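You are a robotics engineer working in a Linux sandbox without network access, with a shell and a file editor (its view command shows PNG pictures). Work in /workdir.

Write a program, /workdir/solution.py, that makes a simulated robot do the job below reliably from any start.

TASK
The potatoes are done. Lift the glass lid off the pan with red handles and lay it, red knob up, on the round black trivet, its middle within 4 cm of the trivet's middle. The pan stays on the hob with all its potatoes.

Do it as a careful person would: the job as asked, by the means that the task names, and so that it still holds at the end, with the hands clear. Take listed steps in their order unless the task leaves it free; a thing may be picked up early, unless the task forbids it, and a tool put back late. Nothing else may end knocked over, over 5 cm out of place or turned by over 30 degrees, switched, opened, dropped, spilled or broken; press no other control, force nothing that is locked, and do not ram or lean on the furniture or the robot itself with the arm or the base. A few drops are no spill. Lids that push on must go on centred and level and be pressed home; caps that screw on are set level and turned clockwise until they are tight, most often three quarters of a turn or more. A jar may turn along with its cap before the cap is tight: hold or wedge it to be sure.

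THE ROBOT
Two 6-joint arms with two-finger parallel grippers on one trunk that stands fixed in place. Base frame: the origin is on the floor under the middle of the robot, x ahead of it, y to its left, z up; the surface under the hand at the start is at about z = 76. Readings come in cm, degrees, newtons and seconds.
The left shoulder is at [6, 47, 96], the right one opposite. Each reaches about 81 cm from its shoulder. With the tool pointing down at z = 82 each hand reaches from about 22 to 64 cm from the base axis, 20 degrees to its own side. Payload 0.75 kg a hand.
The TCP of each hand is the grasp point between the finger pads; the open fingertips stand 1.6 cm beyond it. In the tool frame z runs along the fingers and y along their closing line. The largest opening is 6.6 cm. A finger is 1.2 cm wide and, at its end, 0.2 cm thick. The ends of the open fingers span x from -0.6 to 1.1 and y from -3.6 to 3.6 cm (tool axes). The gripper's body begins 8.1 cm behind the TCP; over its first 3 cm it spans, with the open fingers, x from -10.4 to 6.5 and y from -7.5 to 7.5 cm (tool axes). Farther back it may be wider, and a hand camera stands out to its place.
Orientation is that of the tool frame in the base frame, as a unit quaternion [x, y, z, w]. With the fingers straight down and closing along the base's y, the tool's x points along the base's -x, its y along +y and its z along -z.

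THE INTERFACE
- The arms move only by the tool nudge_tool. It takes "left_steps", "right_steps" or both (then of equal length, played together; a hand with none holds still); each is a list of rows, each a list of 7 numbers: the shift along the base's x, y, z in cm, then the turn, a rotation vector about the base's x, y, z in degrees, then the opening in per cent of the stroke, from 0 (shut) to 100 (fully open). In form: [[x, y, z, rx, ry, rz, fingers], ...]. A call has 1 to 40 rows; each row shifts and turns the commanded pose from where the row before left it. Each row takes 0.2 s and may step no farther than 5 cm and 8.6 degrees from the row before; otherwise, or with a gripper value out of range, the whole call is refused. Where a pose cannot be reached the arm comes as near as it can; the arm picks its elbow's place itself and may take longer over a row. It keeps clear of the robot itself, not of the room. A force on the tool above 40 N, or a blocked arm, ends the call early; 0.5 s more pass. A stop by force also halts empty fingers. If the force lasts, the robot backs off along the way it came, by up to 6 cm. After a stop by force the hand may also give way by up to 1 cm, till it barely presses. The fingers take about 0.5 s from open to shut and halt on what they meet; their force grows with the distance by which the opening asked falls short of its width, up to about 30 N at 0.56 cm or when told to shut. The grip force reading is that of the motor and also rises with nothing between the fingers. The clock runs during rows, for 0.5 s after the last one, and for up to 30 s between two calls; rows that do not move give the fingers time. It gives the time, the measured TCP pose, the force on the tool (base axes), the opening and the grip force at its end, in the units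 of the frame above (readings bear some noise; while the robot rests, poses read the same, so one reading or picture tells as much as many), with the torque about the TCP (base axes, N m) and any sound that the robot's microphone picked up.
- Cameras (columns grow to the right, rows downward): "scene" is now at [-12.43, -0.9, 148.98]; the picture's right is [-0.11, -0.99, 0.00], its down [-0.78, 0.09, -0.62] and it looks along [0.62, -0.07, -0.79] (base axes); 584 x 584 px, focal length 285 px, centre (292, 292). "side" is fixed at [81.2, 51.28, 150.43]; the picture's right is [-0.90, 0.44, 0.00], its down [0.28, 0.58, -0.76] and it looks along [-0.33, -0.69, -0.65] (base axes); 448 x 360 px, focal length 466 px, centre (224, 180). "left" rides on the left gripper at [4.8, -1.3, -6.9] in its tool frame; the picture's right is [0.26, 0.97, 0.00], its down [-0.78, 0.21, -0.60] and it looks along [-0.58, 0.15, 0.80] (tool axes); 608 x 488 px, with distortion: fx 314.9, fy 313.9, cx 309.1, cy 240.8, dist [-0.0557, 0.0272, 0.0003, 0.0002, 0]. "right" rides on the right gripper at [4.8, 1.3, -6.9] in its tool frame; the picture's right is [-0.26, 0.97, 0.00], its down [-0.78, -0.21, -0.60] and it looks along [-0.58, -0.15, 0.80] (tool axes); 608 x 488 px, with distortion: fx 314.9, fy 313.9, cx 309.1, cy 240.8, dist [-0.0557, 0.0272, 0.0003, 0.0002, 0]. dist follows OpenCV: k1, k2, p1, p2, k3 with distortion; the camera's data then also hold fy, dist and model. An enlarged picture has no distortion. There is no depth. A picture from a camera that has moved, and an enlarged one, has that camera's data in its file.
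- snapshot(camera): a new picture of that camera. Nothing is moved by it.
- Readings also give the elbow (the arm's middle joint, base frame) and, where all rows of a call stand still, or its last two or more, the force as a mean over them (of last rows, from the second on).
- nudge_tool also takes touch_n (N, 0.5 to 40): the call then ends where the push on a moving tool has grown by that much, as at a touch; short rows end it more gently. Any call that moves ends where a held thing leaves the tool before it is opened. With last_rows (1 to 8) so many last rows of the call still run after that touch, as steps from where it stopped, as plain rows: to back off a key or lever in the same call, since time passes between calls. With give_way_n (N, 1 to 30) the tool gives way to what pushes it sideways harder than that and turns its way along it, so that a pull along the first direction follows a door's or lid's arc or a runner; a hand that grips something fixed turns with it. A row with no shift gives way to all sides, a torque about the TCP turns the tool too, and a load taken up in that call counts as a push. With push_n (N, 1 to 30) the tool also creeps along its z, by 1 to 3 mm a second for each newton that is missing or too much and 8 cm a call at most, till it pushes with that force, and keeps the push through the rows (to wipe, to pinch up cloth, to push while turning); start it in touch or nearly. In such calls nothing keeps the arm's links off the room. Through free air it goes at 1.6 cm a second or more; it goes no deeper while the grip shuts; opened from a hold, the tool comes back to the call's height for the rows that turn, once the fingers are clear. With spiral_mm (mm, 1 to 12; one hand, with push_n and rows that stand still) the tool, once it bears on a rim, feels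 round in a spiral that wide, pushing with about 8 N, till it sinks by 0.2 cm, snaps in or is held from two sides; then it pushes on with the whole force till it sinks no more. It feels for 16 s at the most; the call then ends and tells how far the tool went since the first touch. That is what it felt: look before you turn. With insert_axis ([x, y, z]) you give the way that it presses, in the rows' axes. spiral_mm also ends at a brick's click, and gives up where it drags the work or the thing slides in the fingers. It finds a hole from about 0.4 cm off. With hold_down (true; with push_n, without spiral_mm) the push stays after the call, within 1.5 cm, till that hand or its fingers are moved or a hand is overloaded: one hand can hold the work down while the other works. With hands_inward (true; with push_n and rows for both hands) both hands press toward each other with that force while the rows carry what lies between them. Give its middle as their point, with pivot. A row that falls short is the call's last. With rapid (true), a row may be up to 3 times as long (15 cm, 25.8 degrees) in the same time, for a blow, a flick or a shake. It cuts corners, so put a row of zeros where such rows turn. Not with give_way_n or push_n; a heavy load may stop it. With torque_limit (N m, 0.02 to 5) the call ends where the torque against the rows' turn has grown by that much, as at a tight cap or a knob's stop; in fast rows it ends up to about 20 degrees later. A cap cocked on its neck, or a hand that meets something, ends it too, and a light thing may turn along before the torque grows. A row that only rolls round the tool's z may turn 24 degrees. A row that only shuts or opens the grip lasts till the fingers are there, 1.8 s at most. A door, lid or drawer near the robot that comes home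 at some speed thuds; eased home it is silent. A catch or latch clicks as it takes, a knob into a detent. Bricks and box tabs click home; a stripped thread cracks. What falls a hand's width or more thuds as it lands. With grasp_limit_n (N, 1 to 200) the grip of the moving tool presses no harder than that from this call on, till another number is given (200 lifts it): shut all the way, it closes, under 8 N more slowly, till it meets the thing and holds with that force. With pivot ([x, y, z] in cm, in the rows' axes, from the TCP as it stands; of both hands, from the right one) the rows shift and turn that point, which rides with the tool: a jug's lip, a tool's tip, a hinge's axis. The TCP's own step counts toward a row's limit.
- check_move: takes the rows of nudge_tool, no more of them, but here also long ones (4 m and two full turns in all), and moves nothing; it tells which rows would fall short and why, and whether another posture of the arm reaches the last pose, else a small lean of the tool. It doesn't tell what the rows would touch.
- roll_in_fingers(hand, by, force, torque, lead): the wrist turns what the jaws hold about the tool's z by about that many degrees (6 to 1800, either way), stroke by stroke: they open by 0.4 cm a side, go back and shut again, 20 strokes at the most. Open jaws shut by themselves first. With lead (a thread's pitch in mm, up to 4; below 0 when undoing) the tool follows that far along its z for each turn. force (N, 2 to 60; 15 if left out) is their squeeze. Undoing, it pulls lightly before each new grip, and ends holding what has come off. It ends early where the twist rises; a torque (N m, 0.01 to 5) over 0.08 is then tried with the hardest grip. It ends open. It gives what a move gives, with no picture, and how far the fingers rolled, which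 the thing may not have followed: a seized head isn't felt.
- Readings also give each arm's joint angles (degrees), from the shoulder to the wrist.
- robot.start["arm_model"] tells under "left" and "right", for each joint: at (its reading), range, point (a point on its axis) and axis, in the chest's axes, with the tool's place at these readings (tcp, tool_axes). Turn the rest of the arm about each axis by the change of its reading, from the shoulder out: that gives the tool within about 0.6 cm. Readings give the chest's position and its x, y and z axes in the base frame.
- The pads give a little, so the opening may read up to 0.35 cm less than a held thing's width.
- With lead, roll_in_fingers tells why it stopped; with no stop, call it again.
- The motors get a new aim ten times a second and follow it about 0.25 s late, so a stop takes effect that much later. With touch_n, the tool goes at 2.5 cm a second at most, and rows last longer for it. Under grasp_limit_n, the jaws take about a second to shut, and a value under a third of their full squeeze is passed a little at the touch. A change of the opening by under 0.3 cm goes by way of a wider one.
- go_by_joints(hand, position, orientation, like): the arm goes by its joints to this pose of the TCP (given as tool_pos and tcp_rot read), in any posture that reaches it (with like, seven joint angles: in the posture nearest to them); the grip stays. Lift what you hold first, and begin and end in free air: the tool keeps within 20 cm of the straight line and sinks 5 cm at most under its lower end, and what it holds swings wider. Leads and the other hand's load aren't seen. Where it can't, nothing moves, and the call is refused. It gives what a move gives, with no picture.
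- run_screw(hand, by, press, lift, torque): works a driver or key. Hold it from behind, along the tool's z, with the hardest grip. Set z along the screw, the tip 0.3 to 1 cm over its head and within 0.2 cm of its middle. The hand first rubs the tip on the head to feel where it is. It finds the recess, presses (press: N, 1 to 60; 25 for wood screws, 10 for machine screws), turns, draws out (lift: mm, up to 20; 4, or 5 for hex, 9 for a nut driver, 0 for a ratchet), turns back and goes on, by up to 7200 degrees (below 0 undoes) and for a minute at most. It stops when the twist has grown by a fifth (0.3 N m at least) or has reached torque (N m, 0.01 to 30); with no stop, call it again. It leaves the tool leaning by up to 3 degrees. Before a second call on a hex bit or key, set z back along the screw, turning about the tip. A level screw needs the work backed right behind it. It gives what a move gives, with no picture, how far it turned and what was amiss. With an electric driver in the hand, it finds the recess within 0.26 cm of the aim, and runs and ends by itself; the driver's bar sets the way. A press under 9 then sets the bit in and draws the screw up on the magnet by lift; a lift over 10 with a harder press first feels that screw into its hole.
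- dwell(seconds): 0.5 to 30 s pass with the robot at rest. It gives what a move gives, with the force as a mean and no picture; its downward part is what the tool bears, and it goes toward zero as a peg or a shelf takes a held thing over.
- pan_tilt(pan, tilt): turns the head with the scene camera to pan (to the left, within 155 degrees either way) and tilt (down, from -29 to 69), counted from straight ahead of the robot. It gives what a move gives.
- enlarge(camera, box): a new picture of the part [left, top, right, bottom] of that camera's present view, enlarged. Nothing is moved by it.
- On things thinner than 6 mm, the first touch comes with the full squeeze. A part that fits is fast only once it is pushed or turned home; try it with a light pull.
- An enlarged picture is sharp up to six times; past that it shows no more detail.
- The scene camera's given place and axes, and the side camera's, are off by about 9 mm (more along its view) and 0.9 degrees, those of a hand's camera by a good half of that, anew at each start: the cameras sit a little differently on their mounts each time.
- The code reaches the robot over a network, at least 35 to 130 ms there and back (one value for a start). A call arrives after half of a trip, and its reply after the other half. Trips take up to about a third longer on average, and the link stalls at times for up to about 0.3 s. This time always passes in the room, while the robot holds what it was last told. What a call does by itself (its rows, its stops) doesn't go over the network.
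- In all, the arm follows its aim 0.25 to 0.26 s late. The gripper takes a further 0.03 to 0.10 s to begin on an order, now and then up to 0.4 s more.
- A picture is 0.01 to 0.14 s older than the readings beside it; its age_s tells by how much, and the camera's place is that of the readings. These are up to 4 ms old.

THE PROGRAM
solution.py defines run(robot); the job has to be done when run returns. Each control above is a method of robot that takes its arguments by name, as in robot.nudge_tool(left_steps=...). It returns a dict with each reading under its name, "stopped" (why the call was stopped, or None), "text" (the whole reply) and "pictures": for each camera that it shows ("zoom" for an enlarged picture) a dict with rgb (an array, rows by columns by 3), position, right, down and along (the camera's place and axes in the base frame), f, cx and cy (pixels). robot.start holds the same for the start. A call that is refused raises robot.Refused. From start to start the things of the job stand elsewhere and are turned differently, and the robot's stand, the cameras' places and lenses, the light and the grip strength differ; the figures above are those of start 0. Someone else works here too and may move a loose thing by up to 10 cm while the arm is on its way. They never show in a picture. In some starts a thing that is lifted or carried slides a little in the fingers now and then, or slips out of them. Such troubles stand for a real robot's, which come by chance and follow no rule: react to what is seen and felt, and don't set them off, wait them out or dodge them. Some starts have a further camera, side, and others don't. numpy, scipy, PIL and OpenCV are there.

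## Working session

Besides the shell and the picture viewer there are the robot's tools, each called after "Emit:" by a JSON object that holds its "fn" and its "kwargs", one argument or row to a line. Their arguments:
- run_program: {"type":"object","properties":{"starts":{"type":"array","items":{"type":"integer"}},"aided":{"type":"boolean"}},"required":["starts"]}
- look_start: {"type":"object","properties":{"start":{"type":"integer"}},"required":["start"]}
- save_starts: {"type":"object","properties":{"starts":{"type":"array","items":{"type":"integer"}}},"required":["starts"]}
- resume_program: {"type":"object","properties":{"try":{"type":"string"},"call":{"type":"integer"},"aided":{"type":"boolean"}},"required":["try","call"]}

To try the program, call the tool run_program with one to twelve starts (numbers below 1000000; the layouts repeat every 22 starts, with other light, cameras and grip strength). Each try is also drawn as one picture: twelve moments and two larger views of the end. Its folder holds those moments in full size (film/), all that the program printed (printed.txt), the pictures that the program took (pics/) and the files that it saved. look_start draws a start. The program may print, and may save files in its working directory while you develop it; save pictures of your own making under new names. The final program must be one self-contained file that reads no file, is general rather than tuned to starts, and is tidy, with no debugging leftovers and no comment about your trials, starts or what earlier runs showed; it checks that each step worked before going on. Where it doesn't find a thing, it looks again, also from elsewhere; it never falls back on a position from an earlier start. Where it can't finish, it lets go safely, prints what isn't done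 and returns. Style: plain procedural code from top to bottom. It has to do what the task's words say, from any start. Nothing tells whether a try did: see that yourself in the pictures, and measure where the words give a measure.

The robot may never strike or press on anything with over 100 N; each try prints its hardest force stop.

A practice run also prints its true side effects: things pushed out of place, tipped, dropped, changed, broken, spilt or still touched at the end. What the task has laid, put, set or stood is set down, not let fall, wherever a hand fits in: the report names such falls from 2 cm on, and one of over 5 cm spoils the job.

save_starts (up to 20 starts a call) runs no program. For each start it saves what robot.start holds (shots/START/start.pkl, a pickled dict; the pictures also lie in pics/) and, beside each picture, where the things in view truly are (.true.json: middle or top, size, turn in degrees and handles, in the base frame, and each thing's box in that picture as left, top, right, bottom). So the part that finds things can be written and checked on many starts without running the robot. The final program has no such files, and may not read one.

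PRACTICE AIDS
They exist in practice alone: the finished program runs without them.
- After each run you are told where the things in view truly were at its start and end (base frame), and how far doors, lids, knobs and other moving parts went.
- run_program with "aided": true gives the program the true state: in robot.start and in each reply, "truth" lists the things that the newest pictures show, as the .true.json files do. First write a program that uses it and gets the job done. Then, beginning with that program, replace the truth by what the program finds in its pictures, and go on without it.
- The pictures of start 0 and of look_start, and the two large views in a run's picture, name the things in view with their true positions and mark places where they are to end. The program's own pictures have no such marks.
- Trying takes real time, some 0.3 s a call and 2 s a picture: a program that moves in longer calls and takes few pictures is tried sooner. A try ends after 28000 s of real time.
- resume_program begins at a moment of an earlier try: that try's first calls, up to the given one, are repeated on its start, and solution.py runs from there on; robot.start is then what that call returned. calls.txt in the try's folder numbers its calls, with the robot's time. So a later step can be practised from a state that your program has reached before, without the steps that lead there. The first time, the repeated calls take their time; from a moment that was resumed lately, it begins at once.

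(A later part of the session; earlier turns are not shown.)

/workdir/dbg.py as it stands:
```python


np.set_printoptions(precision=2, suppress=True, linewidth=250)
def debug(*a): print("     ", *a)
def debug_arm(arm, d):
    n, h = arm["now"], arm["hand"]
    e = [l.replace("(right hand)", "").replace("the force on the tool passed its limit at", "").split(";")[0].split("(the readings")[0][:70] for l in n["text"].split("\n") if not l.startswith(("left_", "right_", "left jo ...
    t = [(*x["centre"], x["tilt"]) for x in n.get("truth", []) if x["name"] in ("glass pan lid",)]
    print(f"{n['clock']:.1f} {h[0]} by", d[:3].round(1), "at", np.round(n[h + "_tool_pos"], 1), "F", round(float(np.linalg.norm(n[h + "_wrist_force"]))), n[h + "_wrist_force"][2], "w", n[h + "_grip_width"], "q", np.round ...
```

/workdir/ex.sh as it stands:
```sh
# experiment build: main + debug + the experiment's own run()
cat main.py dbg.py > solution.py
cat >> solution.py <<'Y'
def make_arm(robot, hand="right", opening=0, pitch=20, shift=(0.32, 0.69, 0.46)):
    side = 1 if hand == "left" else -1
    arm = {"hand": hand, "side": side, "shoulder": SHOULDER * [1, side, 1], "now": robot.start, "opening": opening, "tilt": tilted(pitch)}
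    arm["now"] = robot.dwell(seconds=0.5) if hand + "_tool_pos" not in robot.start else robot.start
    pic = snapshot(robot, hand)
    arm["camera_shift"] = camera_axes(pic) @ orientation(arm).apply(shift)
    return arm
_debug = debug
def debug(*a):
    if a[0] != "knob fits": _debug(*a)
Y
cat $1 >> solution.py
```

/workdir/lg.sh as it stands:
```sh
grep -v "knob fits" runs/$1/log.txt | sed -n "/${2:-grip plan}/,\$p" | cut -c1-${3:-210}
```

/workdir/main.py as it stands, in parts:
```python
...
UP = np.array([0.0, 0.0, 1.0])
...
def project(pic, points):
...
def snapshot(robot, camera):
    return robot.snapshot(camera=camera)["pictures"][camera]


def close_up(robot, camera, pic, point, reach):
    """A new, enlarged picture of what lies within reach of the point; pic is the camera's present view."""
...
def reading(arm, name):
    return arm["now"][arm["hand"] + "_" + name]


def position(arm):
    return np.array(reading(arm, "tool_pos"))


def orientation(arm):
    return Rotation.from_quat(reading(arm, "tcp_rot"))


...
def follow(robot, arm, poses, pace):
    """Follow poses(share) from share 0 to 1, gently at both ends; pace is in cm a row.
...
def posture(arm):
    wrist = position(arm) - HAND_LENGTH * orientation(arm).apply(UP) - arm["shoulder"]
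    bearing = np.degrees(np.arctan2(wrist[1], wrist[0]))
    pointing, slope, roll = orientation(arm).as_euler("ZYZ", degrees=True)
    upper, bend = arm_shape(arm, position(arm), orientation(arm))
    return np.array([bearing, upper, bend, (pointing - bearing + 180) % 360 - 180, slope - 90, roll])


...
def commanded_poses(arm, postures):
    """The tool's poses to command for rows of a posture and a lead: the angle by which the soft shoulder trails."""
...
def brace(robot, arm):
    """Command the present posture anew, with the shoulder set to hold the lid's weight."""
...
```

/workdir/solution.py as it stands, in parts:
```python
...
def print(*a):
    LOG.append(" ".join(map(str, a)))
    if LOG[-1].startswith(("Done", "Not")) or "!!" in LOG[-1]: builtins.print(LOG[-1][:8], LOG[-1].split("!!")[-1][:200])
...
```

View /workdir/m.png

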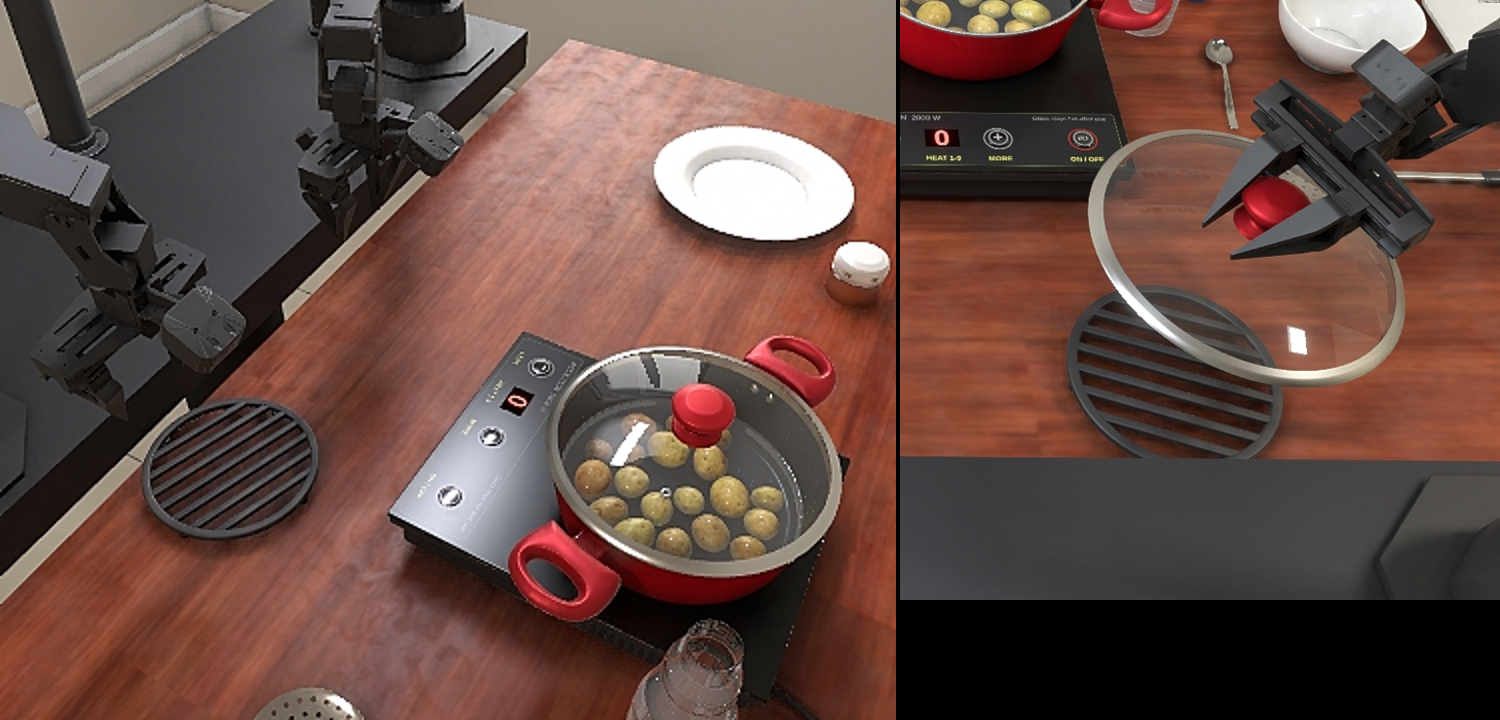

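```bash
cd /workdir; grep -n go_by runs/028_start1/calls.txt | head -3; cat > e6.py <<'E'
def show(arm, tag):
    q = reading(arm, "joint angles"); F = np.array(reading(arm, "wrist_force")); T = np.array(reading(arm, "ft_torque"))
    b = np.radians(q[0]); t = [(*x["centre"], x["tilt"]) for x in arm["now"].get("truth", []) if x["name"] in ("glass pan lid",)]
    ax = np.array([np.sin(b), -np.cos(b), 0]); p = position(arm)
    tau = [-(ax @ (np.cross((p - c) / 100, F) + T)) for c in (arm["shoulder"], np.array(reading(arm, "elbow")), p - 20 * orientation(arm).apply(UP))]
    print(tag, f"{arm['now']['clock']:.1f} u {78.69 - q[1]:.1f} b {q[3] - 11.3:.1f} p {posture(arm)[4]:.1f} cmd", arm["posture"][[1, 2, 4]].round(1), arm["lead"], f"Fr {F[0] * np.cos(b) + F[1] * np.sin(b):.0f} Fz {F[2]:.0f} tau", np.round(tau, 1), *t, "STOP" if arm["now"]["stopped"] else "")
def step(robot, arm, d, lead, pace=0.8):
    d = np.array(d, float); start = arm["posture"]; goal = start + d
    path = interp1d([0, 1], np.c_[[start, goal], [arm["lead"], lead]], axis=0)
    arm["posture"], arm["lead"] = goal, lead
    follow(robot, arm, lambda s: commanded_poses(arm, path(np.clip(s, 0, 1))), pace)
    stopped = arm["now"]["stopped"]
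    arm["now"] = robot.dwell(seconds=0.5)
    show(arm, str(d[1:5]) + ("STOP" if stopped else ""))
def wait(robot, arm, s):
    arm["now"] = robot.dwell(seconds=s); show(arm, "dwell")
def run(robot):
    global debug_arm, debug
    arm = make_arm(robot, pitch=20)
    debug_arm = lambda *a: None
    debug = lambda *a: None
    brace(robot, arm); show(arm, "brace"); wait(robot, arm, 0.5)
    z = np.zeros(6)
    for k in range(4): step(robot, arm, [0, 0, -1.7, 0, 0, 0], 2.5)
    wait(robot, arm, 3)
    for k in range(3): step(robot, arm, z, 3.2 + 0.7 * k)
    wait(robot, arm, 3)
    for k in range(2): step(robot, arm, [0, 0, 0, 0, -2, 0], arm["lead"])
    for k in range(6): step(robot, arm, [0, 0, 0, 18, 0, 0], arm["lead"], 2.5)
E
sh ex.sh e6.py
```

```text
20:20 35.1 s go_by_joints
28:28 46.2 s go_by_joints
```

Emit:
{"fn": "resume_program", "kwargs": {
  "try": "028_start1",
  "call": 19,
  "aided": true
}}

```text
start 1: the program ran to its end; ended at 82 s after 35 calls; force stops 1, the hardest at 40 N; side effects: pan lid is still touched; picture: runs/029_start1/film.png
truly, at the start (base frame, cm): glass pan lid middle [69.7, -4.7, 93.0], turned -90.0 degrees; trivet middle [29.5, 5.9, 76.9], turned 54.0 degrees; less heat key middle [51.5, 5.0, 82.2], slid to -0.0 (shut 0.0, open 0.2); more heat key middle [51.4, -6.0, 82.2], slid to -0.0 (shut 0.0, open 0.2); hob power key middle [51.3, -14.3, 82.2], slid to -0.0 (shut 0.0, open 0.2)
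truly, at the end (base frame, cm): glass pan lid middle [40.8, -6.4, 93.0], turned 18.0 degrees; trivet middle [29.5, 5.9, 76.9], turned 54.0 degrees; more heat key middle [51.4, -6.0, 82.2], slid to -0.0 (shut 0.0, open 0.2); hob power key middle [51.3, -14.3, 82.2], slid to -0.0 (shut 0.0, open 0.2); less heat key middle [51.5, 5.0, 82.2], slid to -0.0 (shut 0.0, open 0.2); induction hob middle [65.0, -4.9, 79.1], turned -90.0 degrees; baby potato middle [67.2, -0.6, 84.2], turned -20.0 degrees; two-handled pan middle [69.7, -4.7, 86.2], turned -107.0 degrees; baby potato middle [74.0, -3.0, 84.1], turned -55.0 degrees; serving plate middle [60.0, 58.9, 77.2], turned -90.0 degrees; teaspoon middle [65.5, -34.0, 76.7], turned -6.0 degrees; clear water bottle middle [77.2, -27.2, 88.1], turned -90.0 degrees
truly, parts that move: less heat key slides from 0 (shut) to 2 (open) mm: -0 at the start, -0 to -0 on the way, -0 at the end; more heat key slides from 0 (shut) to 2 (open) mm: -0 at the start, -0 to -0 on the way, -0 at the end; hob power key slides from 0 (shut) to 2 (open) mm: -0 at the start, -0 to -0 on the way, -0 at the end
brace 35.2 u 13.2 b 15.8 p 19.9 cmd [13.4 15.7 21.1] 2.5 Fr 14 Fz -4 tau [3.3 1.2 0.2] (69.8, -4.5, 93.3, 1) 
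dwell 36.3 u 13.2 b 15.8 p 19.8 cmd [13.4 15.7 21.1] 2.5 Fr 11 Fz -4 tau [3.5 1.5 0.4] (69.8, -4.5, 93.3, 1) 
[ 0.  -1.7  0.   0. ] 38.9 u 12.3 b 13.8 p 20.4 cmd [13.4 14.  21.1] 2.5 Fr -16 Fz -6 tau [4.7 3.9 1.8] (69.8, -4.6, 93.3, 0) 
[ 0.  -1.7  0.   0. ] 41.5 u 11.8 b 12.3 p 21.0 cmd [13.4 12.3 21.1] 2.5 Fr -5 Fz -10 tau [7.4 4.7 1.7] (69.7, -4.6, 93.4, 0) 
[ 0.  -1.7  0.   0. ] 44.0 u 12.1 b 12.6 p 21.6 cmd [13.4 10.6 21.1] 2.5 Fr 12 Fz -12 tau [9.  4.6 0.9] (69.7, -4.6, 93.3, 1) 
[ 0.  -1.7  0.   0. ] 46.4 u 10.9 b 9.6 p 22.2 cmd [13.4  8.9 21.1] 2.5 Fr 12 Fz -15 tau [10.8  5.7  1.3] (69.6, -4.7, 93.4, 1) 
dwell 50.0 u 11.0 b 9.5 p 22.1 cmd [13.4  8.9 21.1] 2.5 Fr 14 Fz -14 tau [10.4  5.4  1.1] (69.6, -4.7, 93.6, 1) 
[0. 0. 0. 0.]STOP 52.7 u 11.0 b 9.5 p 22.5 cmd [13.4  8.9 21.1] 3.2 Fr -12 Fz -2 tau [1.2 1.4 1. ] (69.5, -4.6, 93.5, 2) 
[0. 0. 0. 0.] 55.1 u 13.1 b 13.3 p 22.1 cmd [13.4  8.9 21.1] 3.9000000000000004 Fr -26 Fz -4 tau [3.1 3.6 2.3] (69.4, -4.6, 93.7, 1) 
[0. 0. 0. 0.] 57.3 u 13.0 b 12.4 p 22.0 cmd [13.4  8.9 21.1] 4.6 Fr 10 Fz -4 tau [3.5 1.4 0.1] (69.4, -4.6, 94.2, 1) 
dwell 60.9 u 13.0 b 12.5 p 22.2 cmd [13.4  8.9 21.1] 4.6 Fr 8 Fz -4 tau [3.2 1.4 0.1] (69.4, -4.6, 94.2, 1) 
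[ 0.  0.  0. -2.] 63.2 u 13.2 b 13.1 p 20.3 cmd [13.4  8.9 19.1] 4.6 Fr -3 Fz -4 tau [3.3 2.3 1.2] (69.7, -4.5, 94.6, 1) 
[ 0.  0.  0. -2.] 65.5 u 13.5 b 13.9 p 18.8 cmd [13.4  8.9 17.1] 4.6 Fr -11 Fz -4 tau [3.7 3.2 1.8] (69.8, -4.3, 94.9, 2) 
[ 0.  0. 18.  0.] 68.4 u 13.4 b 13.4 p 18.3 cmd [13.4  8.9 17.1] 4.6 Fr -9 Fz -5 tau [4.  3.1 1.4] (65.8, -0.9, 94.9, 2) 
[ 0.  0. 18.  0.] 71.1 u 13.6 b 14.4 p 19.0 cmd [13.4  8.9 17.1] 4.6 Fr 2 Fz -7 tau [5.  2.8 0.7] (60.6, 1.4, 94.4, 1) 
[ 0.  0. 18.  0.] 73.8 u 14.1 b 15.9 p 19.7 cmd [13.4  8.9 17.1] 4.6 Fr 11 Fz -9 tau [ 5.7  2.3 -0.2] (54.9, 1.9, 93.8, 1) 
[ 0.  0. 18.  0.] 76.5 u 14.6 b 16.9 p 19.6 cmd [13.4  8.9 17.1] 4.6 Fr 12 Fz -8 tau [ 5.1  1.7 -0.7] (49.4, 0.7, 93.7, 1) 
[ 0.  0. 18.  0.] 79.3 u 15.0 b 18.3 p 20.1 cmd [13.4  8.9 17.1] 4.6 Fr 26 Fz -9 tau [ 4.6  0.  -2.2] (44.5, -2.2, 93.2, 2) 
[ 0.  0. 18.  0.] 82.2 u 15.9 b 20.1 p 20.0 cmd [13.4  8.9 17.1] 4.6 Fr 35 Fz -10 tau [ 4.6 -1.2 -3.4] (40.8, -6.4, 93.0, 2)
```

```bash
cd /workdir; python - <<'E'
s=open('e6.py').read()
s=s[:s.index("    z = np.zeros(6)")]+'''    z = np.zeros(6)
    for k in range(3): step(robot, arm, [0, 0, 0, 0, -1.7, 0], 2.5)
    for k in range(4): step(robot, arm, [0, 0, -1.7, 0, 0, 0], 2.5)
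    wait(robot, arm, 3)
    for k in range(3): step(robot, arm, [0, 0, 0, 0, 1.2, 0], 2.5)
    for k in range(6): step(robot, arm, [0, 0, 0, 18, 0, 0], arm["lead"], 2.5)
'''
open('e6.py','w').write(s)
E
sh ex.sh e6.py
```

```text
(no output)
```

Emit:
{"fn": "resume_program", "kwargs": {
  "try": "028_start1",
  "call": 19,
  "aided": true
}}

```text
start 1: the program ran to its end; ended at 80 s after 36 calls; force stops 0; side effects: pan lid is still touched; picture: runs/030_start1/film.png
truly, at the start (base frame, cm): glass pan lid middle [69.7, -4.7, 93.0], turned -90.0 degrees; trivet middle [29.5, 5.9, 76.9], turned 54.0 degrees; less heat key middle [51.5, 5.0, 82.2], slid to -0.0 (shut 0.0, open 0.2); more heat key middle [51.4, -6.0, 82.2], slid to -0.0 (shut 0.0, open 0.2); hob power key middle [51.3, -14.3, 82.2], slid to -0.0 (shut 0.0, open 0.2)
truly, at the end (base frame, cm): glass pan lid middle [40.6, -6.6, 96.2], turned 18.0 degrees; trivet middle [29.5, 5.9, 76.9], turned 54.0 degrees; more heat key middle [51.4, -6.0, 82.2], slid to -0.0 (shut 0.0, open 0.2); hob power key middle [51.3, -14.3, 82.2], slid to -0.0 (shut 0.0, open 0.2); less heat key middle [51.5, 5.0, 82.2], slid to -0.0 (shut 0.0, open 0.2); induction hob middle [65.0, -4.9, 79.1], turned -90.0 degrees; baby potato middle [67.2, -0.6, 84.2], turned -20.0 degrees; two-handled pan middle [69.7, -4.7, 86.2], turned -107.0 degrees; baby potato middle [74.0, -3.0, 84.1], turned -55.0 degrees; serving plate middle [60.0, 58.9, 77.2], turned -90.0 degrees; clear water bottle middle [77.2, -27.2, 88.1], turned -90.0 degrees
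truly, parts that move: less heat key slides from 0 (shut) to 2 (open) mm: -0 at the start, -0 to -0 on the way, -0 at the end; more heat key slides from 0 (shut) to 2 (open) mm: -0 at the start, -0 to -0 on the way, -0 at the end; hob power key slides from 0 (shut) to 2 (open) mm: -0 at the start, -0 to -0 on the way, -0 at the end
brace 35.2 u 13.2 b 15.8 p 19.9 cmd [13.4 15.7 21.1] 2.5 Fr 14 Fz -4 tau [3.3 1.2 0.2] (69.8, -4.5, 93.3, 1) 
dwell 36.3 u 13.2 b 15.8 p 19.8 cmd [13.4 15.7 21.1] 2.5 Fr 11 Fz -4 tau [3.5 1.5 0.4] (69.8, -4.5, 93.3, 1) 
[ 0.   0.   0.  -1.7] 38.5 u 12.9 b 15.1 p 18.6 cmd [13.4 15.7 19.4] 2.5 Fr -13 Fz -2 tau [2.  2.3 1.5] (70.0, -4.5, 93.7, 1) 
[ 0.   0.   0.  -1.7] 40.5 u 12.9 b 15.0 p 17.0 cmd [13.4 15.7 17.7] 2.5 Fr -17 Fz 1 tau [-0.3  1.1  1.1] (70.1, -4.3, 94.3, 3) 
[ 0.   0.   0.  -1.7] 42.7 u 13.6 b 16.4 p 14.5 cmd [13.4 15.7 16. ] 2.5 Fr -4 Fz 0 tau [0.1 0.5 0.4] (70.4, -4.1, 95.0, 5) 
[ 0.  -1.7  0.   0. ] 45.2 u 13.0 b 15.0 p 15.1 cmd [13.4 14.  16. ] 2.5 Fr -13 Fz -4 tau [2.9 2.5 1.1] (70.4, -4.2, 94.9, 5) 
[ 0.  -1.7  0.   0. ] 47.7 u 12.5 b 13.4 p 15.7 cmd [13.4 12.3 16. ] 2.5 Fr -6 Fz -8 tau [5.8 3.8 1.4] (70.4, -4.2, 95.1, 4) 
[ 0.  -1.7  0.   0. ] 50.2 u 11.6 b 10.9 p 16.2 cmd [13.4 10.6 16. ] 2.5 Fr -4 Fz -11 tau [7.9 4.9 1.7] (70.3, -4.3, 95.3, 4) 
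[ 0.  -1.7  0.   0. ] 52.7 u 11.4 b 10.1 p 16.7 cmd [13.4  8.9 16. ] 2.5 Fr 12 Fz -14 tau [10.9  5.9  1.7] (70.3, -4.3, 95.4, 3) 
dwell 56.3 u 11.6 b 10.1 p 16.6 cmd [13.4  8.9 16. ] 2.5 Fr 13 Fz -14 tau [11.   6.   1.6] (70.3, -4.2, 95.6, 3) 
[0.  0.  0.  1.2] 58.5 u 11.3 b 9.1 p 17.3 cmd [13.4  8.9 17.2] 2.5 Fr 19 Fz -15 tau [11.6  5.9  1.2] (70.1, -4.2, 95.6, 3) 
[0.  0.  0.  1.2] 60.6 u 11.7 b 10.4 p 18.8 cmd [13.4  8.9 18.4] 2.5 Fr 15 Fz -13 tau [9.8 5.  1. ] (70.0, -4.4, 94.8, 1) 
[0.  0.  0.  1.2] 62.9 u 10.2 b 6.6 p 20.0 cmd [13.4  8.9 19.6] 2.5 Fr 16 Fz -13 tau [9.8 5.  0.8] (69.9, -4.5, 94.9, 0) 
[ 0.  0. 18.  0.] 65.5 u 10.9 b 7.3 p 19.4 cmd [13.4  8.9 19.6] 2.5 Fr 12 Fz -12 tau [9.1 4.8 0.9] (65.8, -1.0, 95.1, 0) 
[ 0.  0. 18.  0.] 68.4 u 11.4 b 8.9 p 19.2 cmd [13.4  8.9 19.6] 2.5 Fr 25 Fz -12 tau [ 8.6  3.5 -0.3] (60.6, 1.3, 94.8, 0) 
[ 0.  0. 18.  0.] 71.2 u 10.5 b 6.5 p 19.2 cmd [13.4  8.9 19.6] 2.5 Fr 22 Fz -10 tau [ 6.9  2.8 -0.5] (54.7, 1.8, 95.0, 1) 
[ 0.  0. 18.  0.] 73.9 u 10.7 b 6.1 p 18.7 cmd [13.4  8.9 19.6] 2.5 Fr 19 Fz -10 tau [ 6.2  2.3 -1.1] (49.4, 0.5, 95.5, 0) 
[ 0.  0. 18.  0.] 76.9 u 12.9 b 10.5 p 17.9 cmd [13.4  8.9 19.6] 2.5 Fr -5 Fz -11 tau [ 5.9  3.  -0.3] (44.4, -2.3, 95.8, 1) 
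[ 0.  0. 18.  0.] 79.6 u 12.3 b 8.4 p 17.4 cmd [13.4  8.9 19.6] 2.5 Fr 0 Fz -8 tau [ 4.2  1.6 -0.9] (40.6, -6.6, 96.2, 1)
```

```bash
cd /workdir; python - <<'E'
s=open('e6.py').read()
s=s[:s.index("def run(robot):")]+'''def jstep(robot, arm, d, lead):
    d = np.array(d, float)
    arm["posture"], arm["lead"] = arm["posture"] + d, lead
    points, rotations = commanded_poses(arm, np.r_[arm["posture"], arm["lead"]][None])
    arm["now"] = robot.go_by_joints(hand=arm["hand"], position=points[0].tolist(), orientation=rotations[0].as_quat().tolist(), like=reading(arm, "joint angles"))
    show(arm, "J" + str(d[1:5]))
def run(robot):
    global debug_arm, debug
    arm = make_arm(robot, pitch=20)
    debug_arm = lambda *a: None
    debug = lambda *a: None
    brace(robot, arm); show(arm, "brace")
    z = np.zeros(6)
    for k in range(4): jstep(robot, arm, [0, 0, -1.7, 0, -0.3, 0], 2.5)
    wait(robot, arm, 3)
    jstep(robot, arm, z, 2.5)
    jstep(robot, arm, z, 3.5)
    jstep(robot, arm, z, 2.5)
    for k in range(6): jstep(robot, arm, [0, 0, 0, 18, 0, 0], arm["lead"])
'''
open('e6.py','w').write(s)
E
sh ex.sh e6.py
```

```text
(no output)
```

Emit:
{"fn": "resume_program", "kwargs": {
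  "try": "028_start1",
  "call": 19,
  "aided": true
}}

```text
start 1: the program ran to its end; ended at 52 s after 16 calls; force stops 3, the hardest at 40 N; side effects: pan lid is still touched; picture: runs/031_start1/film.png
truly, at the start (base frame, cm): glass pan lid middle [69.7, -4.7, 93.0], turned -90.0 degrees; trivet middle [29.5, 5.9, 76.9], turned 54.0 degrees; less heat key middle [51.5, 5.0, 82.2], slid to -0.0 (shut 0.0, open 0.2); more heat key middle [51.4, -6.0, 82.2], slid to -0.0 (shut 0.0, open 0.2); hob power key middle [51.3, -14.3, 82.2], slid to -0.0 (shut 0.0, open 0.2)
truly, at the end (base frame, cm): glass pan lid middle [40.7, -6.5, 95.7], turned 17.0 degrees; trivet middle [29.5, 5.9, 76.9], turned 54.0 degrees; more heat key middle [51.4, -6.0, 82.2], slid to -0.0 (shut 0.0, open 0.2); hob power key middle [51.3, -14.3, 82.2], slid to -0.0 (shut 0.0, open 0.2); less heat key middle [51.5, 5.0, 82.2], slid to -0.0 (shut 0.0, open 0.2); induction hob middle [65.0, -4.9, 79.1], turned -90.0 degrees; baby potato middle [67.2, -0.6, 84.2], turned -20.0 degrees; two-handled pan middle [69.8, -4.6, 86.2], turned -107.0 degrees; baby potato middle [74.0, -3.0, 84.1], turned -55.0 degrees; serving plate middle [60.0, 58.9, 77.2], turned -90.0 degrees; clear water bottle middle [77.2, -27.2, 88.1], turned -90.0 degrees
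truly, parts that move: less heat key slides from 0 (shut) to 2 (open) mm: -0 at the start, -0 to -0 on the way, -0 at the end; more heat key slides from 0 (shut) to 2 (open) mm: -0 at the start, -0 to -0 on the way, -0 at the end; hob power key slides from 0 (shut) to 2 (open) mm: -0 at the start, -0 to -0 on the way, -0 at the end
brace 35.2 u 13.2 b 15.8 p 19.9 cmd [13.4 15.7 21.1] 2.5 Fr 14 Fz -4 tau [3.3 1.2 0.2] (69.8, -4.5, 93.3, 1) 
J[ 0.  -1.7  0.  -0.3] 36.1 u 12.2 b 13.5 p 20.4 cmd [13.4 14.  20.8] 2.5 Fr -17 Fz -7 tau [5.2 4.3 2. ] (69.8, -4.6, 93.2, 0) 
J[ 0.  -1.7  0.  -0.3] 36.9 u 11.5 b 11.1 p 20.4 cmd [13.4 12.3 20.5] 2.5 Fr 7 Fz -9 tau [6.6 3.4 0.7] (69.8, -4.5, 93.9, 0) 
J[ 0.  -1.7  0.  -0.3] 37.7 u 11.8 b 11.4 p 20.4 cmd [13.4 10.6 20.2] 2.5 Fr 30 Fz -13 tau [10.   4.2  0.5] (69.7, -4.6, 93.4, 1) 
J[ 0.  -1.7  0.  -0.3] 38.6 u 9.9 b 7.5 p 21.2 cmd [13.4  8.9 19.9] 2.5 Fr 6 Fz -16 tau [11.9  6.9  2. ] (70.0, -4.5, 94.6, 0) 
dwell 42.2 u 10.0 b 7.0 p 20.6 cmd [13.4  8.9 19.9] 2.5 Fr 21 Fz -15 tau [11.3  5.6  0.8] (69.9, -4.6, 94.4, 0) 
J[0. 0. 0. 0.] 42.9 u 10.1 b 7.0 p 20.6 cmd [13.4  8.9 19.9] 2.5 Fr 21 Fz -16 tau [11.8  5.9  1. ] (69.9, -4.6, 94.4, 0) 
J[0. 0. 0. 0.] 43.8 u 10.2 b 7.9 p 21.3 cmd [13.4  8.9 19.9] 3.5 Fr 14 Fz -19 tau [14.6  8.   2.1] (69.7, -4.6, 93.8, 1) 
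J[0. 0. 0. 0.] 44.8 u 10.6 b 8.2 p 21.0 cmd [13.4  8.9 19.9] 2.5 Fr 1 Fz -1 tau [ 0.5  0.1 -0.2] (69.8, -4.6, 94.2, 0) STOP
J[ 0.  0. 18.  0.] 46.1 u 10.5 b 6.9 p 20.3 cmd [13.4  8.9 19.9] 2.5 Fr 1 Fz -12 tau [8.5 5.  1.5] (65.8, -0.9, 94.9, 1) 
J[ 0.  0. 18.  0.] 47.2 u 11.1 b 8.9 p 20.2 cmd [13.4  8.9 19.9] 2.5 Fr 28 Fz -13 tau [ 9.2  3.7 -0.4] (60.7, 1.2, 94.2, 1) 
J[ 0.  0. 18.  0.] 48.6 u 11.0 b 9.5 p 20.2 cmd [13.4  8.9 19.9] 2.5 Fr -25 Fz -3 tau [2.2 2.9 2.1] (55.2, 1.8, 93.9, 1) STOP
J[ 0.  0. 18.  0.] 49.8 u 11.0 b 9.4 p 19.0 cmd [13.4  8.9 19.9] 2.5 Fr 29 Fz -12 tau [ 7.8  2.2 -1.7] (49.4, 0.5, 94.1, 2) 
J[ 0.  0. 18.  0.] 50.7 u 11.5 b 9.9 p 19.6 cmd [13.4  8.9 19.9] 2.5 Fr -14 Fz -3 tau [1.7 1.8 1.1] (49.1, 0.3, 94.1, 1) STOP
J[ 0.  0. 18.  0.] 52.3 u 12.9 b 9.9 p 18.0 cmd [13.4  8.9 19.9] 2.5 Fr 27 Fz -8 tau [ 4.9  0.5 -2.5] (40.7, -6.5, 95.7, 1)
```

```bash
cd /workdir; python - <<'E'
s=open('e6.py').read()
s=s[:s.index("    z = np.zeros(6)")]+'''    z = np.zeros(6)
    step(robot, arm, [0, 7, 0, 0, 0, 0], 3.5, 0.6)
    step(robot, arm, z, 2.5)
    for k in range(3): step(robot, arm, [0, 0, 0, -36, 0, 0], 2.5, 2.0)
    wait(robot, arm, 3)
    for k in range(2): step(robot, arm, [0, 0, 2, 0, 0, 0], 2.5)
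    for k in range(2): step(robot, arm, [0, 0, -2, 0, 0, 0], 2.5)
    for k in range(2): step(robot, arm, [0, 0, 2, 0, 0, 0], 2.5)
    for k in range(2): step(robot, arm, [0, 0, -2, 0, 0, 0], 2.5)
    for k in range(3): step(robot, arm, z, 1.5 - k)
'''
open('e6.py','w').write(s)
E
sh ex.sh e6.py
```

```text
(no output)
```

Emit:
{"fn": "resume_program", "kwargs": {
  "try": "030_start1",
  "call": 55,
  "aided": true
}}

```text
start 1: the program ran to its end; ended at 130 s after 35 calls; force stops 0; side effects: pan lid is still touched; pan lid does not stay where it was left; picture: runs/032_start1/film.png
truly, at the start (base frame, cm): glass pan lid middle [69.7, -4.7, 93.0], turned -90.0 degrees; trivet middle [29.5, 5.9, 76.9], turned 54.0 degrees; less heat key middle [51.5, 5.0, 82.2], slid to -0.0 (shut 0.0, open 0.2); more heat key middle [51.4, -6.0, 82.2], slid to -0.0 (shut 0.0, open 0.2); hob power key middle [51.3, -14.3, 82.2], slid to -0.0 (shut 0.0, open 0.2)
truly, at the end (base frame, cm): glass pan lid middle [68.9, -4.8, 101.7], turned -90.0 degrees; trivet middle [29.5, 5.9, 76.9], turned 54.0 degrees; two-handled pan middle [69.7, -4.7, 86.2], turned -107.0 degrees; baby potato middle [67.2, -0.6, 84.2], turned -20.0 degrees; baby potato middle [74.0, -3.0, 84.1], turned -55.0 degrees; baby potato middle [68.1, -11.2, 84.0], turned -115.0 degrees; induction hob middle [65.0, -4.9, 79.1], turned -90.0 degrees; more heat key middle [51.4, -6.0, 82.2], slid to -0.0 (shut 0.0, open 0.2); less heat key middle [51.5, 5.0, 82.2], slid to -0.0 (shut 0.0, open 0.2); clear water bottle middle [77.2, -27.2, 88.1], turned -90.0 degrees; hob power key middle [51.3, -14.3, 82.2], slid to -0.0 (shut 0.0, open 0.2); serving plate middle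 [60.0, 58.9, 77.2], turned -90.0 degrees; teaspoon middle [65.5, -34.0, 76.7], turned -6.0 degrees; blue bottle cap middle [82.5, -35.0, 76.8], turned -90.0 degrees
truly, parts that move: less heat key slides from 0 (shut) to 2 (open) mm: -0 at the start, -0 to -0 on the way, -0 at the end; more heat key slides from 0 (shut) to 2 (open) mm: -0 at the start, -0 to -0 on the way, -0 at the end; hob power key slides from 0 (shut) to 2 (open) mm: -0 at the start, -0 to -0 on the way, -0 at the end
brace 80.5 u 13.3 b 10.4 p 16.4 cmd [12.2  8.1 17.4] 2.5 Fr 10 Fz -7 tau [ 3.8  1.  -1.2] (40.3, -6.6, 96.2, 3) 
[7. 0. 0. 0.] 85.8 u 19.8 b 10.9 p 15.6 cmd [19.2  8.1 17.4] 3.5 Fr 4 Fz -12 tau [ 6.1  2.2 -1.4] (39.3, -7.1, 103.3, 3) 
[0. 0. 0. 0.] 88.1 u 18.7 b 7.4 p 16.2 cmd [19.2  8.1 17.4] 2.5 Fr 15 Fz -5 tau [ 4.   1.  -1.3] (39.3, -7.2, 103.8, 2) 
[  0.   0. -36.   0.] 91.6 u 19.8 b 10.8 p 16.4 cmd [19.2  8.1 17.4] 2.5 Fr -12 Fz -9 tau [4.4 3.1 1. ] (47.8, 0.0, 103.3, 3) 
[  0.   0. -36.   0.] 95.1 u 19.7 b 9.8 p 16.5 cmd [19.2  8.1 17.4] 2.5 Fr -7 Fz -6 tau [3.8 2.7 1.3] (59.1, 0.8, 103.8, 3) 
[  0.   0. -36.   0.] 98.6 u 20.1 b 10.6 p 16.4 cmd [19.2  8.1 17.4] 2.5 Fr 5 Fz -3 tau [3.2 1.9 0.7] (68.6, -4.9, 104.3, 4) 
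dwell 102.2 u 20.1 b 10.6 p 16.3 cmd [19.2  8.1 17.4] 2.5 Fr 3 Fz -4 tau [3.7 2.2 0.9] (68.7, -4.9, 104.3, 4) 
[0. 2. 0. 0.] 104.9 u 20.6 b 11.7 p 15.6 cmd [19.2 10.1 17.4] 2.5 Fr -2 Fz -1 tau [0.9 0.8 0.5] (68.8, -4.9, 104.4, 5) 
[0. 2. 0. 0.] 107.3 u 20.4 b 12.6 p 15.3 cmd [19.2 12.1 17.4] 2.5 Fr 2 Fz 1 tau [-0.5 -0.3  0. ] (69.0, -4.8, 103.8, 5) 
[ 0. -2.  0.  0.] 109.8 u 19.7 b 11.4 p 16.0 cmd [19.2 10.1 17.4] 2.5 Fr -2 Fz -6 tau [3.6 2.2 0.7] (68.9, -4.8, 103.4, 5) 
[ 0. -2.  0.  0.] 112.3 u 18.9 b 9.6 p 16.8 cmd [19.2  8.1 17.4] 2.5 Fr 4 Fz -6 tau [5.  2.6 0.5] (68.8, -4.9, 103.4, 4) 
[0. 2. 0. 0.] 114.8 u 19.4 b 10.8 p 16.7 cmd [19.2 10.1 17.4] 2.5 Fr -4 Fz -4 tau [3.3 2.5 1.4] (68.8, -4.8, 103.3, 4) 
[0. 2. 0. 0.] 117.3 u 20.3 b 12.9 p 15.4 cmd [19.2 12.1 17.4] 2.5 Fr 3 Fz 0 tau [0.3 0.2 0.2] (69.0, -4.7, 103.6, 5) 
[ 0. -2.  0.  0.] 119.8 u 19.4 b 11.1 p 16.2 cmd [19.2 10.1 17.4] 2.5 Fr -7 Fz -7 tau [4.4 3.  1.2] (68.9, -4.9, 103.3, 4) 
[ 0. -2.  0.  0.] 122.2 u 18.7 b 9.6 p 17.1 cmd [19.2  8.1 17.4] 2.5 Fr -2 Fz -9 tau [6.  3.7 1.3] (68.8, -4.9, 103.1, 4) 
[0. 0. 0. 0.] 124.9 u 19.1 b 10.1 p 17.1 cmd [19.2  8.1 17.4] 1.5 Fr -5 Fz -5 tau [3.3 2.3 0.9] (68.8, -4.9, 103.1, 4) 
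[0. 0. 0. 0.] 127.5 u 18.2 b 8.6 p 17.1 cmd [19.2  8.1 17.4] 0.5 Fr -6 Fz -0 tau [0.1 0.6 0.8] (68.8, -4.8, 103.0, 4) 
[0. 0. 0. 0.] 130.0 u 17.3 b 8.8 p 18.1 cmd [19.2  8.1 17.4] -0.5 Fr 0 Fz 0 tau [-0.2 -0.3 -0.3] (68.9, -4.8, 101.7, 3)
```

```bash
cd /workdir; grep -n "" runs/032_start1/calls.txt | sed -n '55,75p'; python - <<'E'
s=open('e6.py').read()
s=s[:s.index("def run(robot):")]+'''def run(robot):
    global debug_arm, debug
    arm = make_arm(robot, pitch=20)
    debug_arm = lambda *a: None
    debug = lambda *a: None
    brace(robot, arm); show(arm, "brace")
    z = np.zeros(6)
    step(robot, arm, [0, 7, 0, 0, 0, 0], 3.5, 0.6)
    step(robot, arm, z, 2.5)
    step(robot, arm, [0, 0, 0, -108, 0, 0], 2.5, 2.0)
    scene = snapshot(robot, "scene"); elbow = np.array(reading(arm, "elbow")); first = []
    def look():
        pic = close_up(robot, "scene", scene, elbow, 8)
        g = cv2.cvtColor(pic["rgb"], cv2.COLOR_RGB2GRAY)
        first.append(g)
        e = project(pic, np.array(reading(arm, "elbow"))); c = project(pic, elbow).astype(int)
        t = first[0][c[1]-120:c[1]+120, c[0]-120:c[0]+120]
        fl = cv2.calcOpticalFlowFarneback(first[0], g, None, 0.5, 5, 61, 5, 7, 1.5, 0)
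        dark = (t < 70)
        print("   elbow read px", (e - project(pic, elbow)).round(1), "seen", np.percentile(fl[c[1]-120:c[1]+120, c[0]-120:c[0]+120][dark], [25, 50, 75], axis=0).round(1).tolist())
    look()
    for d in (4, -4, 4, -4):
        step(robot, arm, [0, 0, d, 0, 0, 0], 2.5); look()
    for lead in (3.5, 4.5):
        step(robot, arm, z, lead); look()
'''
open('e6.py','w').write(s)
E
sh ex.sh e6.py
```

```text
55:55 79.6 s dwell
56:56 79.7 s snapshot
57:57 80.5 s go_by_joints
58:58 84.8 s nudge_tool
59:59 85.8 s dwell
60:60 87.0 s nudge_tool
61:61 88.1 s dwell
62:62 90.5 s nudge_tool
63:63 91.6 s dwell
64:64 94.0 s nudge_tool
65:65 95.1 s dwell
66:66 97.5 s nudge_tool
67:67 98.6 s dwell
68:68 102.2 s dwell
69:69 103.8 s nudge_tool
70:70 104.9 s dwell
71:71 106.3 s nudge_tool
72:72 107.3 s dwell
73:73 108.8 s nudge_tool
74:74 109.8 s dwell
75:75 111.2 s nudge_tool
```

Emit:
{"fn": "resume_program", "kwargs": {
  "try": "030_start1",
  "call": 55,
  "aided": true
}}

```text
start 1: the program ran to its end; ended at 114 s after 28 calls; force stops 0; side effects: pan lid is still touched; picture: runs/033_start1/film.png
truly, at the start (base frame, cm): glass pan lid middle [69.7, -4.7, 93.0], turned -90.0 degrees; trivet middle [29.5, 5.9, 76.9], turned 54.0 degrees; less heat key middle [51.5, 5.0, 82.2], slid to -0.0 (shut 0.0, open 0.2); more heat key middle [51.4, -6.0, 82.2], slid to -0.0 (shut 0.0, open 0.2); hob power key middle [51.3, -14.3, 82.2], slid to -0.0 (shut 0.0, open 0.2)
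truly, at the end (base frame, cm): glass pan lid middle [68.8, -4.9, 103.5], turned -90.0 degrees; trivet middle [29.5, 5.9, 76.9], turned 54.0 degrees; two-handled pan middle [69.7, -4.7, 86.2], turned -107.0 degrees; baby potato middle [71.0, -5.0, 83.8], turned -30.0 degrees; baby potato middle [67.2, -0.6, 84.2], turned -20.0 degrees; baby potato middle [68.8, -7.4, 83.8], turned -70.0 degrees; baby potato middle [65.7, -5.8, 83.9], turned -90.0 degrees; baby potato middle [74.0, -3.0, 84.1], turned -55.0 degrees; baby potato middle [71.2, -0.1, 84.0], turned -55.0 degrees; baby potato middle [73.8, -7.5, 84.0], turned -40.0 degrees; baby potato middle [71.5, -10.2, 83.9], turned -75.0 degrees; baby potato middle [68.1, -11.2, 84.0], turned -115.0 degrees; baby potato middle [65.1, -9.9, 83.8], turned -130.0 degrees; baby potato middle [62.3, -7.2, 84.0], turned -81.0 degrees; baby potato middle [63.9, 0.7, 84.0], turned -130.0 degrees; baby potato middle [67.5, 2.9, 83.8], turned 20.0 degrees
truly, parts that move: less heat key slides from 0 (shut) to 2 (open) mm: -0 at the start, -0 to -0 on the way, -0 at the end; more heat key slides from 0 (shut) to 2 (open) mm: -0 at the start, -0 to -0 on the way, -0 at the end; hob power key slides from 0 (shut) to 2 (open) mm: -0 at the start, -0 to -0 on the way, -0 at the end
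brace 80.5 u 12.8 b 9.3 p 16.4 cmd [12.2  8.1 17.4] 2.5 Fr 2 Fz -8 tau [ 4.   1.5 -0.9] (40.5, -6.5, 96.5, 2) 
[7. 0. 0. 0.] 85.9 u 19.4 b 9.7 p 15.9 cmd [19.2  8.1 17.4] 3.5 Fr 8 Fz -10 tau [ 5.6  1.9 -1.5] (39.3, -7.1, 103.4, 3) 
[0. 0. 0. 0.] 88.1 u 18.9 b 8.0 p 16.2 cmd [19.2  8.1 17.4] 2.5 Fr 13 Fz -5 tau [ 3.9  1.1 -1.2] (39.3, -7.2, 103.7, 2) 
[   0.    0. -108.    0.] 94.8 u 18.6 b 7.6 p 16.3 cmd [19.2  8.1 17.4] 2.5 Fr -1 Fz -4 tau [3.1 2.2 1.2] (68.7, -4.9, 104.2, 4) 
   elbow read px [0. 0.] seen [[0.0, -0.0], [0.0, -0.0], [0.0, -0.0]]
[0. 4. 0. 0.] 98.1 u 21.0 b 13.9 p 14.8 cmd [19.2 12.1 17.4] 2.5 Fr 5 Fz 2 tau [-0.7 -0.7 -0.3] (68.9, -4.7, 103.9, 6) 
   elbow read px [ 12.6 -12.4] seen [[-4.6, 0.0], [-0.8, 0.2], [-0.0, 2.4]]
[ 0. -4.  0.  0.] 101.4 u 19.6 b 11.1 p 16.7 cmd [19.2  8.1 17.4] 2.5 Fr -9 Fz -9 tau [5.8 4.1 1.8] (68.8, -4.9, 103.4, 4) 
   elbow read px [7.2 0.6] seen [[-4.7, 0.0], [-0.8, 0.2], [-0.0, 2.4]]
[0. 4. 0. 0.] 104.7 u 20.3 b 12.8 p 15.1 cmd [19.2 12.1 17.4] 2.5 Fr -7 Fz 0 tau [-0.6  0.2  0.6] (69.0, -4.7, 103.7, 5) 
   elbow read px [22.5 -8.1] seen [[-6.8, 0.0], [-0.8, 0.3], [-0.0, 3.5]]
[ 0. -4.  0.  0.] 108.1 u 18.1 b 7.4 p 15.9 cmd [19.2  8.1 17.4] 2.5 Fr 13 Fz -5 tau [ 4.6  2.  -0.1] (68.9, -4.8, 104.0, 5) 
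   elbow read px [-0.9 15.2] seen [[-7.1, 0.0], [-1.0, 0.3], [-0.0, 3.5]]
[0. 0. 0. 0.] 110.8 u 18.1 b 7.5 p 16.6 cmd [19.2  8.1 17.4] 3.5 Fr 15 Fz -8 tau [7.4 3.6 0.5] (68.8, -4.9, 103.7, 4) 
   elbow read px [-8.2  3.4] seen [[-6.2, 0.0], [-0.9, 0.3], [-0.0, 3.0]]
[0. 0. 0. 0.] 113.6 u 18.5 b 8.3 p 17.0 cmd [19.2  8.1 17.4] 4.5 Fr 12 Fz -13 tau [10.8  5.9  1.4] (68.8, -4.9, 103.5, 4) 
   elbow read px [-6.7 11.5] seen [[-4.2, 0.0], [-0.8, 0.2], [-0.0, 2.0]]
```

```bash
cd /workdir; ls runs/028_start13/pics | grep png | tr '\n' ' '; ls runs/028_start12/pics | grep png | tr '\n' ' '; ls runs/028_start20/pics | grep png | tr '\n' ' '; sh lg.sh 028_start12 "lower" 150 | grep -v "posture\|lower" | tail -32
```

```text
000_left.png 000_right.png 000_scene.png 000_side.png 005_scene.png 006_zoom.png 007_zoom.png 008_scene.png 010_left.png 013_left.png 015_left.png 022_scene.png 023_zoom.png 024_zoom.png 000_left.png 000_right.png 000_scene.png 000_side.png 005_scene.png 006_zoom.png 007_zoom.png 008_zoom.png 009_scene.png 011_right.png 012_right.png 015_right.png 018_right.png 020_right.png 023_right.png 028_right.png 039_right.png 040_scene.png 041_zoom.png 043_right.png 044_zoom.png 053_right.png 061_scene.png 062_zoom.png 063_zoom.png 064_zoom.png 066_scene.png 067_zoom.png 068_zoom.png 070_scene.png 071_zoom.png 072_side.png 073_zoom.png 076_left.png 077_zoom.png 078_zoom.png 082_right.png 083_zoom.png 084_zoom.png 000_left.png 000_right.png 000_scene.png 000_side.png 005_scene.png 006_zoom.png 007_zoom.png 008_zoom.png 009_scene.png 011_right.png 012_right.png 015_right.png 017_right.png 020_right.png 022_right.png 027_right.png 044_right.png 045_scene.png 046_zoom.png 048_right.png 049_zoom.png 059_right.png 067_scene.png 068_zoom.png 069_zoom.png 71.5 r by [ 0.2  0.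  -2.5] at [ 36.7 -18.3  87.7] F 4 1.7 w 3.62 q [  20   41   90   57   94 -138] (38.1, -20.2, 85.5, 2)  
73.1 r by [ 0.1 -0.  -2.5] at [ 36.7 -18.4  85.3] F 5 0.6 w 3.62 q [  19   44   91   57   91 -140] (38.1, -20.4, 83.1, 2)  
74.7 r by [ 0.1  0.1 -2.5] at [ 36.8 -18.4  82.8] F 1 0.5 w 3.62 q [  19   47   91   58   89 -142] (38.1, -20.4, 80.6, 2)  
76.5 r by [ 0.1  0.  -1. ] at [ 37.1 -18.2  82.2] F 8 6.4 w 3.6 q [  19   47   91   59   88 -144] (38.4, -20.3, 80.0, 0)  
77.7 r by [-0.1 -0.  -1. ] at [ 37.3 -18.2  81.9] F 14 14.0 w 3.59 q [  19   48   91   59   87 -144] (38.6, -20.2, 79.8, 1)  
      in tool [-0.02 -0.08 -3.  ] [-0.92  0.01 -0.4 ]
79.8 r by [0. 0. 0.] at [ 37.4 -18.2  82. ] F 14 14.3 w 6.6 q [  19   48   91   60   87 -144] (38.6, -20.3, 79.8, 1)  
80.6 r by [0. 0. 0.] at [ 37.5 -18.2  82.1] F 12 -7.3 w 6.6 q [  19   47   91   60   87 -144] (38.6, -20.2, 79.8, 1)  
83.6 r by [-0.4 -0.2 10.9] at [ 37.3 -18.4  92.5] F 10 -9.5 w 6.6 q [  19   35   89   58   97 -134] (38.7, -20.2, 79.8, 1)  
89.4 r by [ -5.3 -39.6  13.5] at [ 32.2 -57.6 107.4] F 12 -9.3 w 6.6 q [-21 -14 103  -1  92 -73] (38.7, -20.2, 79.8, 1)  
      trivet [ 38.93 -18.8   77.4 ] 0.57 0.19
      trivet [ 38.65 -18.98  77.4 ] 0.64 0.24
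      trivet [ 38.63 -19.    77.4 ] 0.64 0.26
      trivet [ 38.46 -18.88  77.4 ] 0.56 0.21
      trivet [ 38.28 -19.09  77.4 ] 0.65 0.26
      trivet [ 38.28 -19.08  77.4 ] 0.65 0.26
      trivet [ 39.2 -19.2  77.4] 0.52 0.0
      trivet [ 39.06 -19.17  77.4 ] 0.64 0.23
      trivet [ 35.18 -19.7   77.4 ] 0.27 0.18
      trivet [ 35.32 -20.56  77.4 ] 0.3 0.21
100.4 l by [ -1.9 -35.7  11.2] at [ 30.2  22.2 118.1] F 19 -13.4 w 6.62 q [ 38  -2  70  14 106 -66] (38.7, -20.2, 79.8, 1)  
      trivet [ 41.73 -14.11  77.4 ] 0.42 0.18
      trivet [ 41.75 -14.35  77.4 ] 0.47 0.28
      trivet [ 41.84 -14.27  77.4 ] 0.48 0.26
105.6 l by [  1.8  35.8 -12.1] at [ 31.7  57.8 106.4] F 4 0.5 w 6.62 q [-23 -15 106   0  90 -72] (38.7, -20.2, 79.8, 1)  
110.2 r by [-2.2 35.6 10.7] at [ 30.1 -22.3 118.3] F 22 -15.5 w 6.6 q [ 38  -2  70  14 106 -66] (38.7, -20.2, 79.8, 1)  
      trivet [61.17 -5.21 77.4 ] 0.34 0.21
      trivet [61.05 -5.01 77.4 ] 0.37 0.23
      trivet [61.06 -5.02 77.4 ] 0.33 0.24
115.4 r by [  1.9 -35.7 -12.3] at [ 31.9 -57.7 106.5] F 6 5.4 w 6.6 q [-22 -15 105   0  90 -72] (38.7, -20.2, 79.8, 1)  
Not done: the trivet was not found.
```

```bash
cd /workdir; python - <<'E'
from PIL import Image
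fs=['028_start13/pics/010_left','028_start13/pics/013_left','028_start13/pics/000_left','028_start12/pics/064_zoom','028_start20/pics/069_zoom','028_start14/pics/059_zoom']
m=Image.new('RGB',(1500,900))
for i,f in enumerate(fs):
    im=Image.open('runs/'+f+'.png').convert('RGB'); im.thumbnail((500,500)); m.paste(im,(500*(i%3),400*(i//3)))
m.save('m.png')
E
cat t4.py | head -20
```

```text
import sys, json, glob
exec(open('main.py').read()); debug=lambda *a: None
np.set_printoptions(precision=2, suppress=True, linewidth=200)
def load(p):
    d=json.load(open(p[:-4]+'.json')); d['rgb']=cv2.imread(p)[...,::-1].copy()
    for k in ('position','right','down','along'): d[k]=np.array(d[k],float)
    return d
if __name__=='__main__':
  for p in ('runs/023_start0/pics/007_zoom.png','runs/023_start0/pics/064_zoom.png'):
    pic=load(p); c=np.array([28.6,-0.67,77.4])
    pts=c+compass(8)[:,None]*np.array([8.5,8.8,9.4,9.8,10.3])[:,None]
    col=colours_at(pic,pts); r,g,b=np.moveaxis(col,-1,0)
    print(np.c_[(r-b)/(r+8),g/(r+1),g])
```

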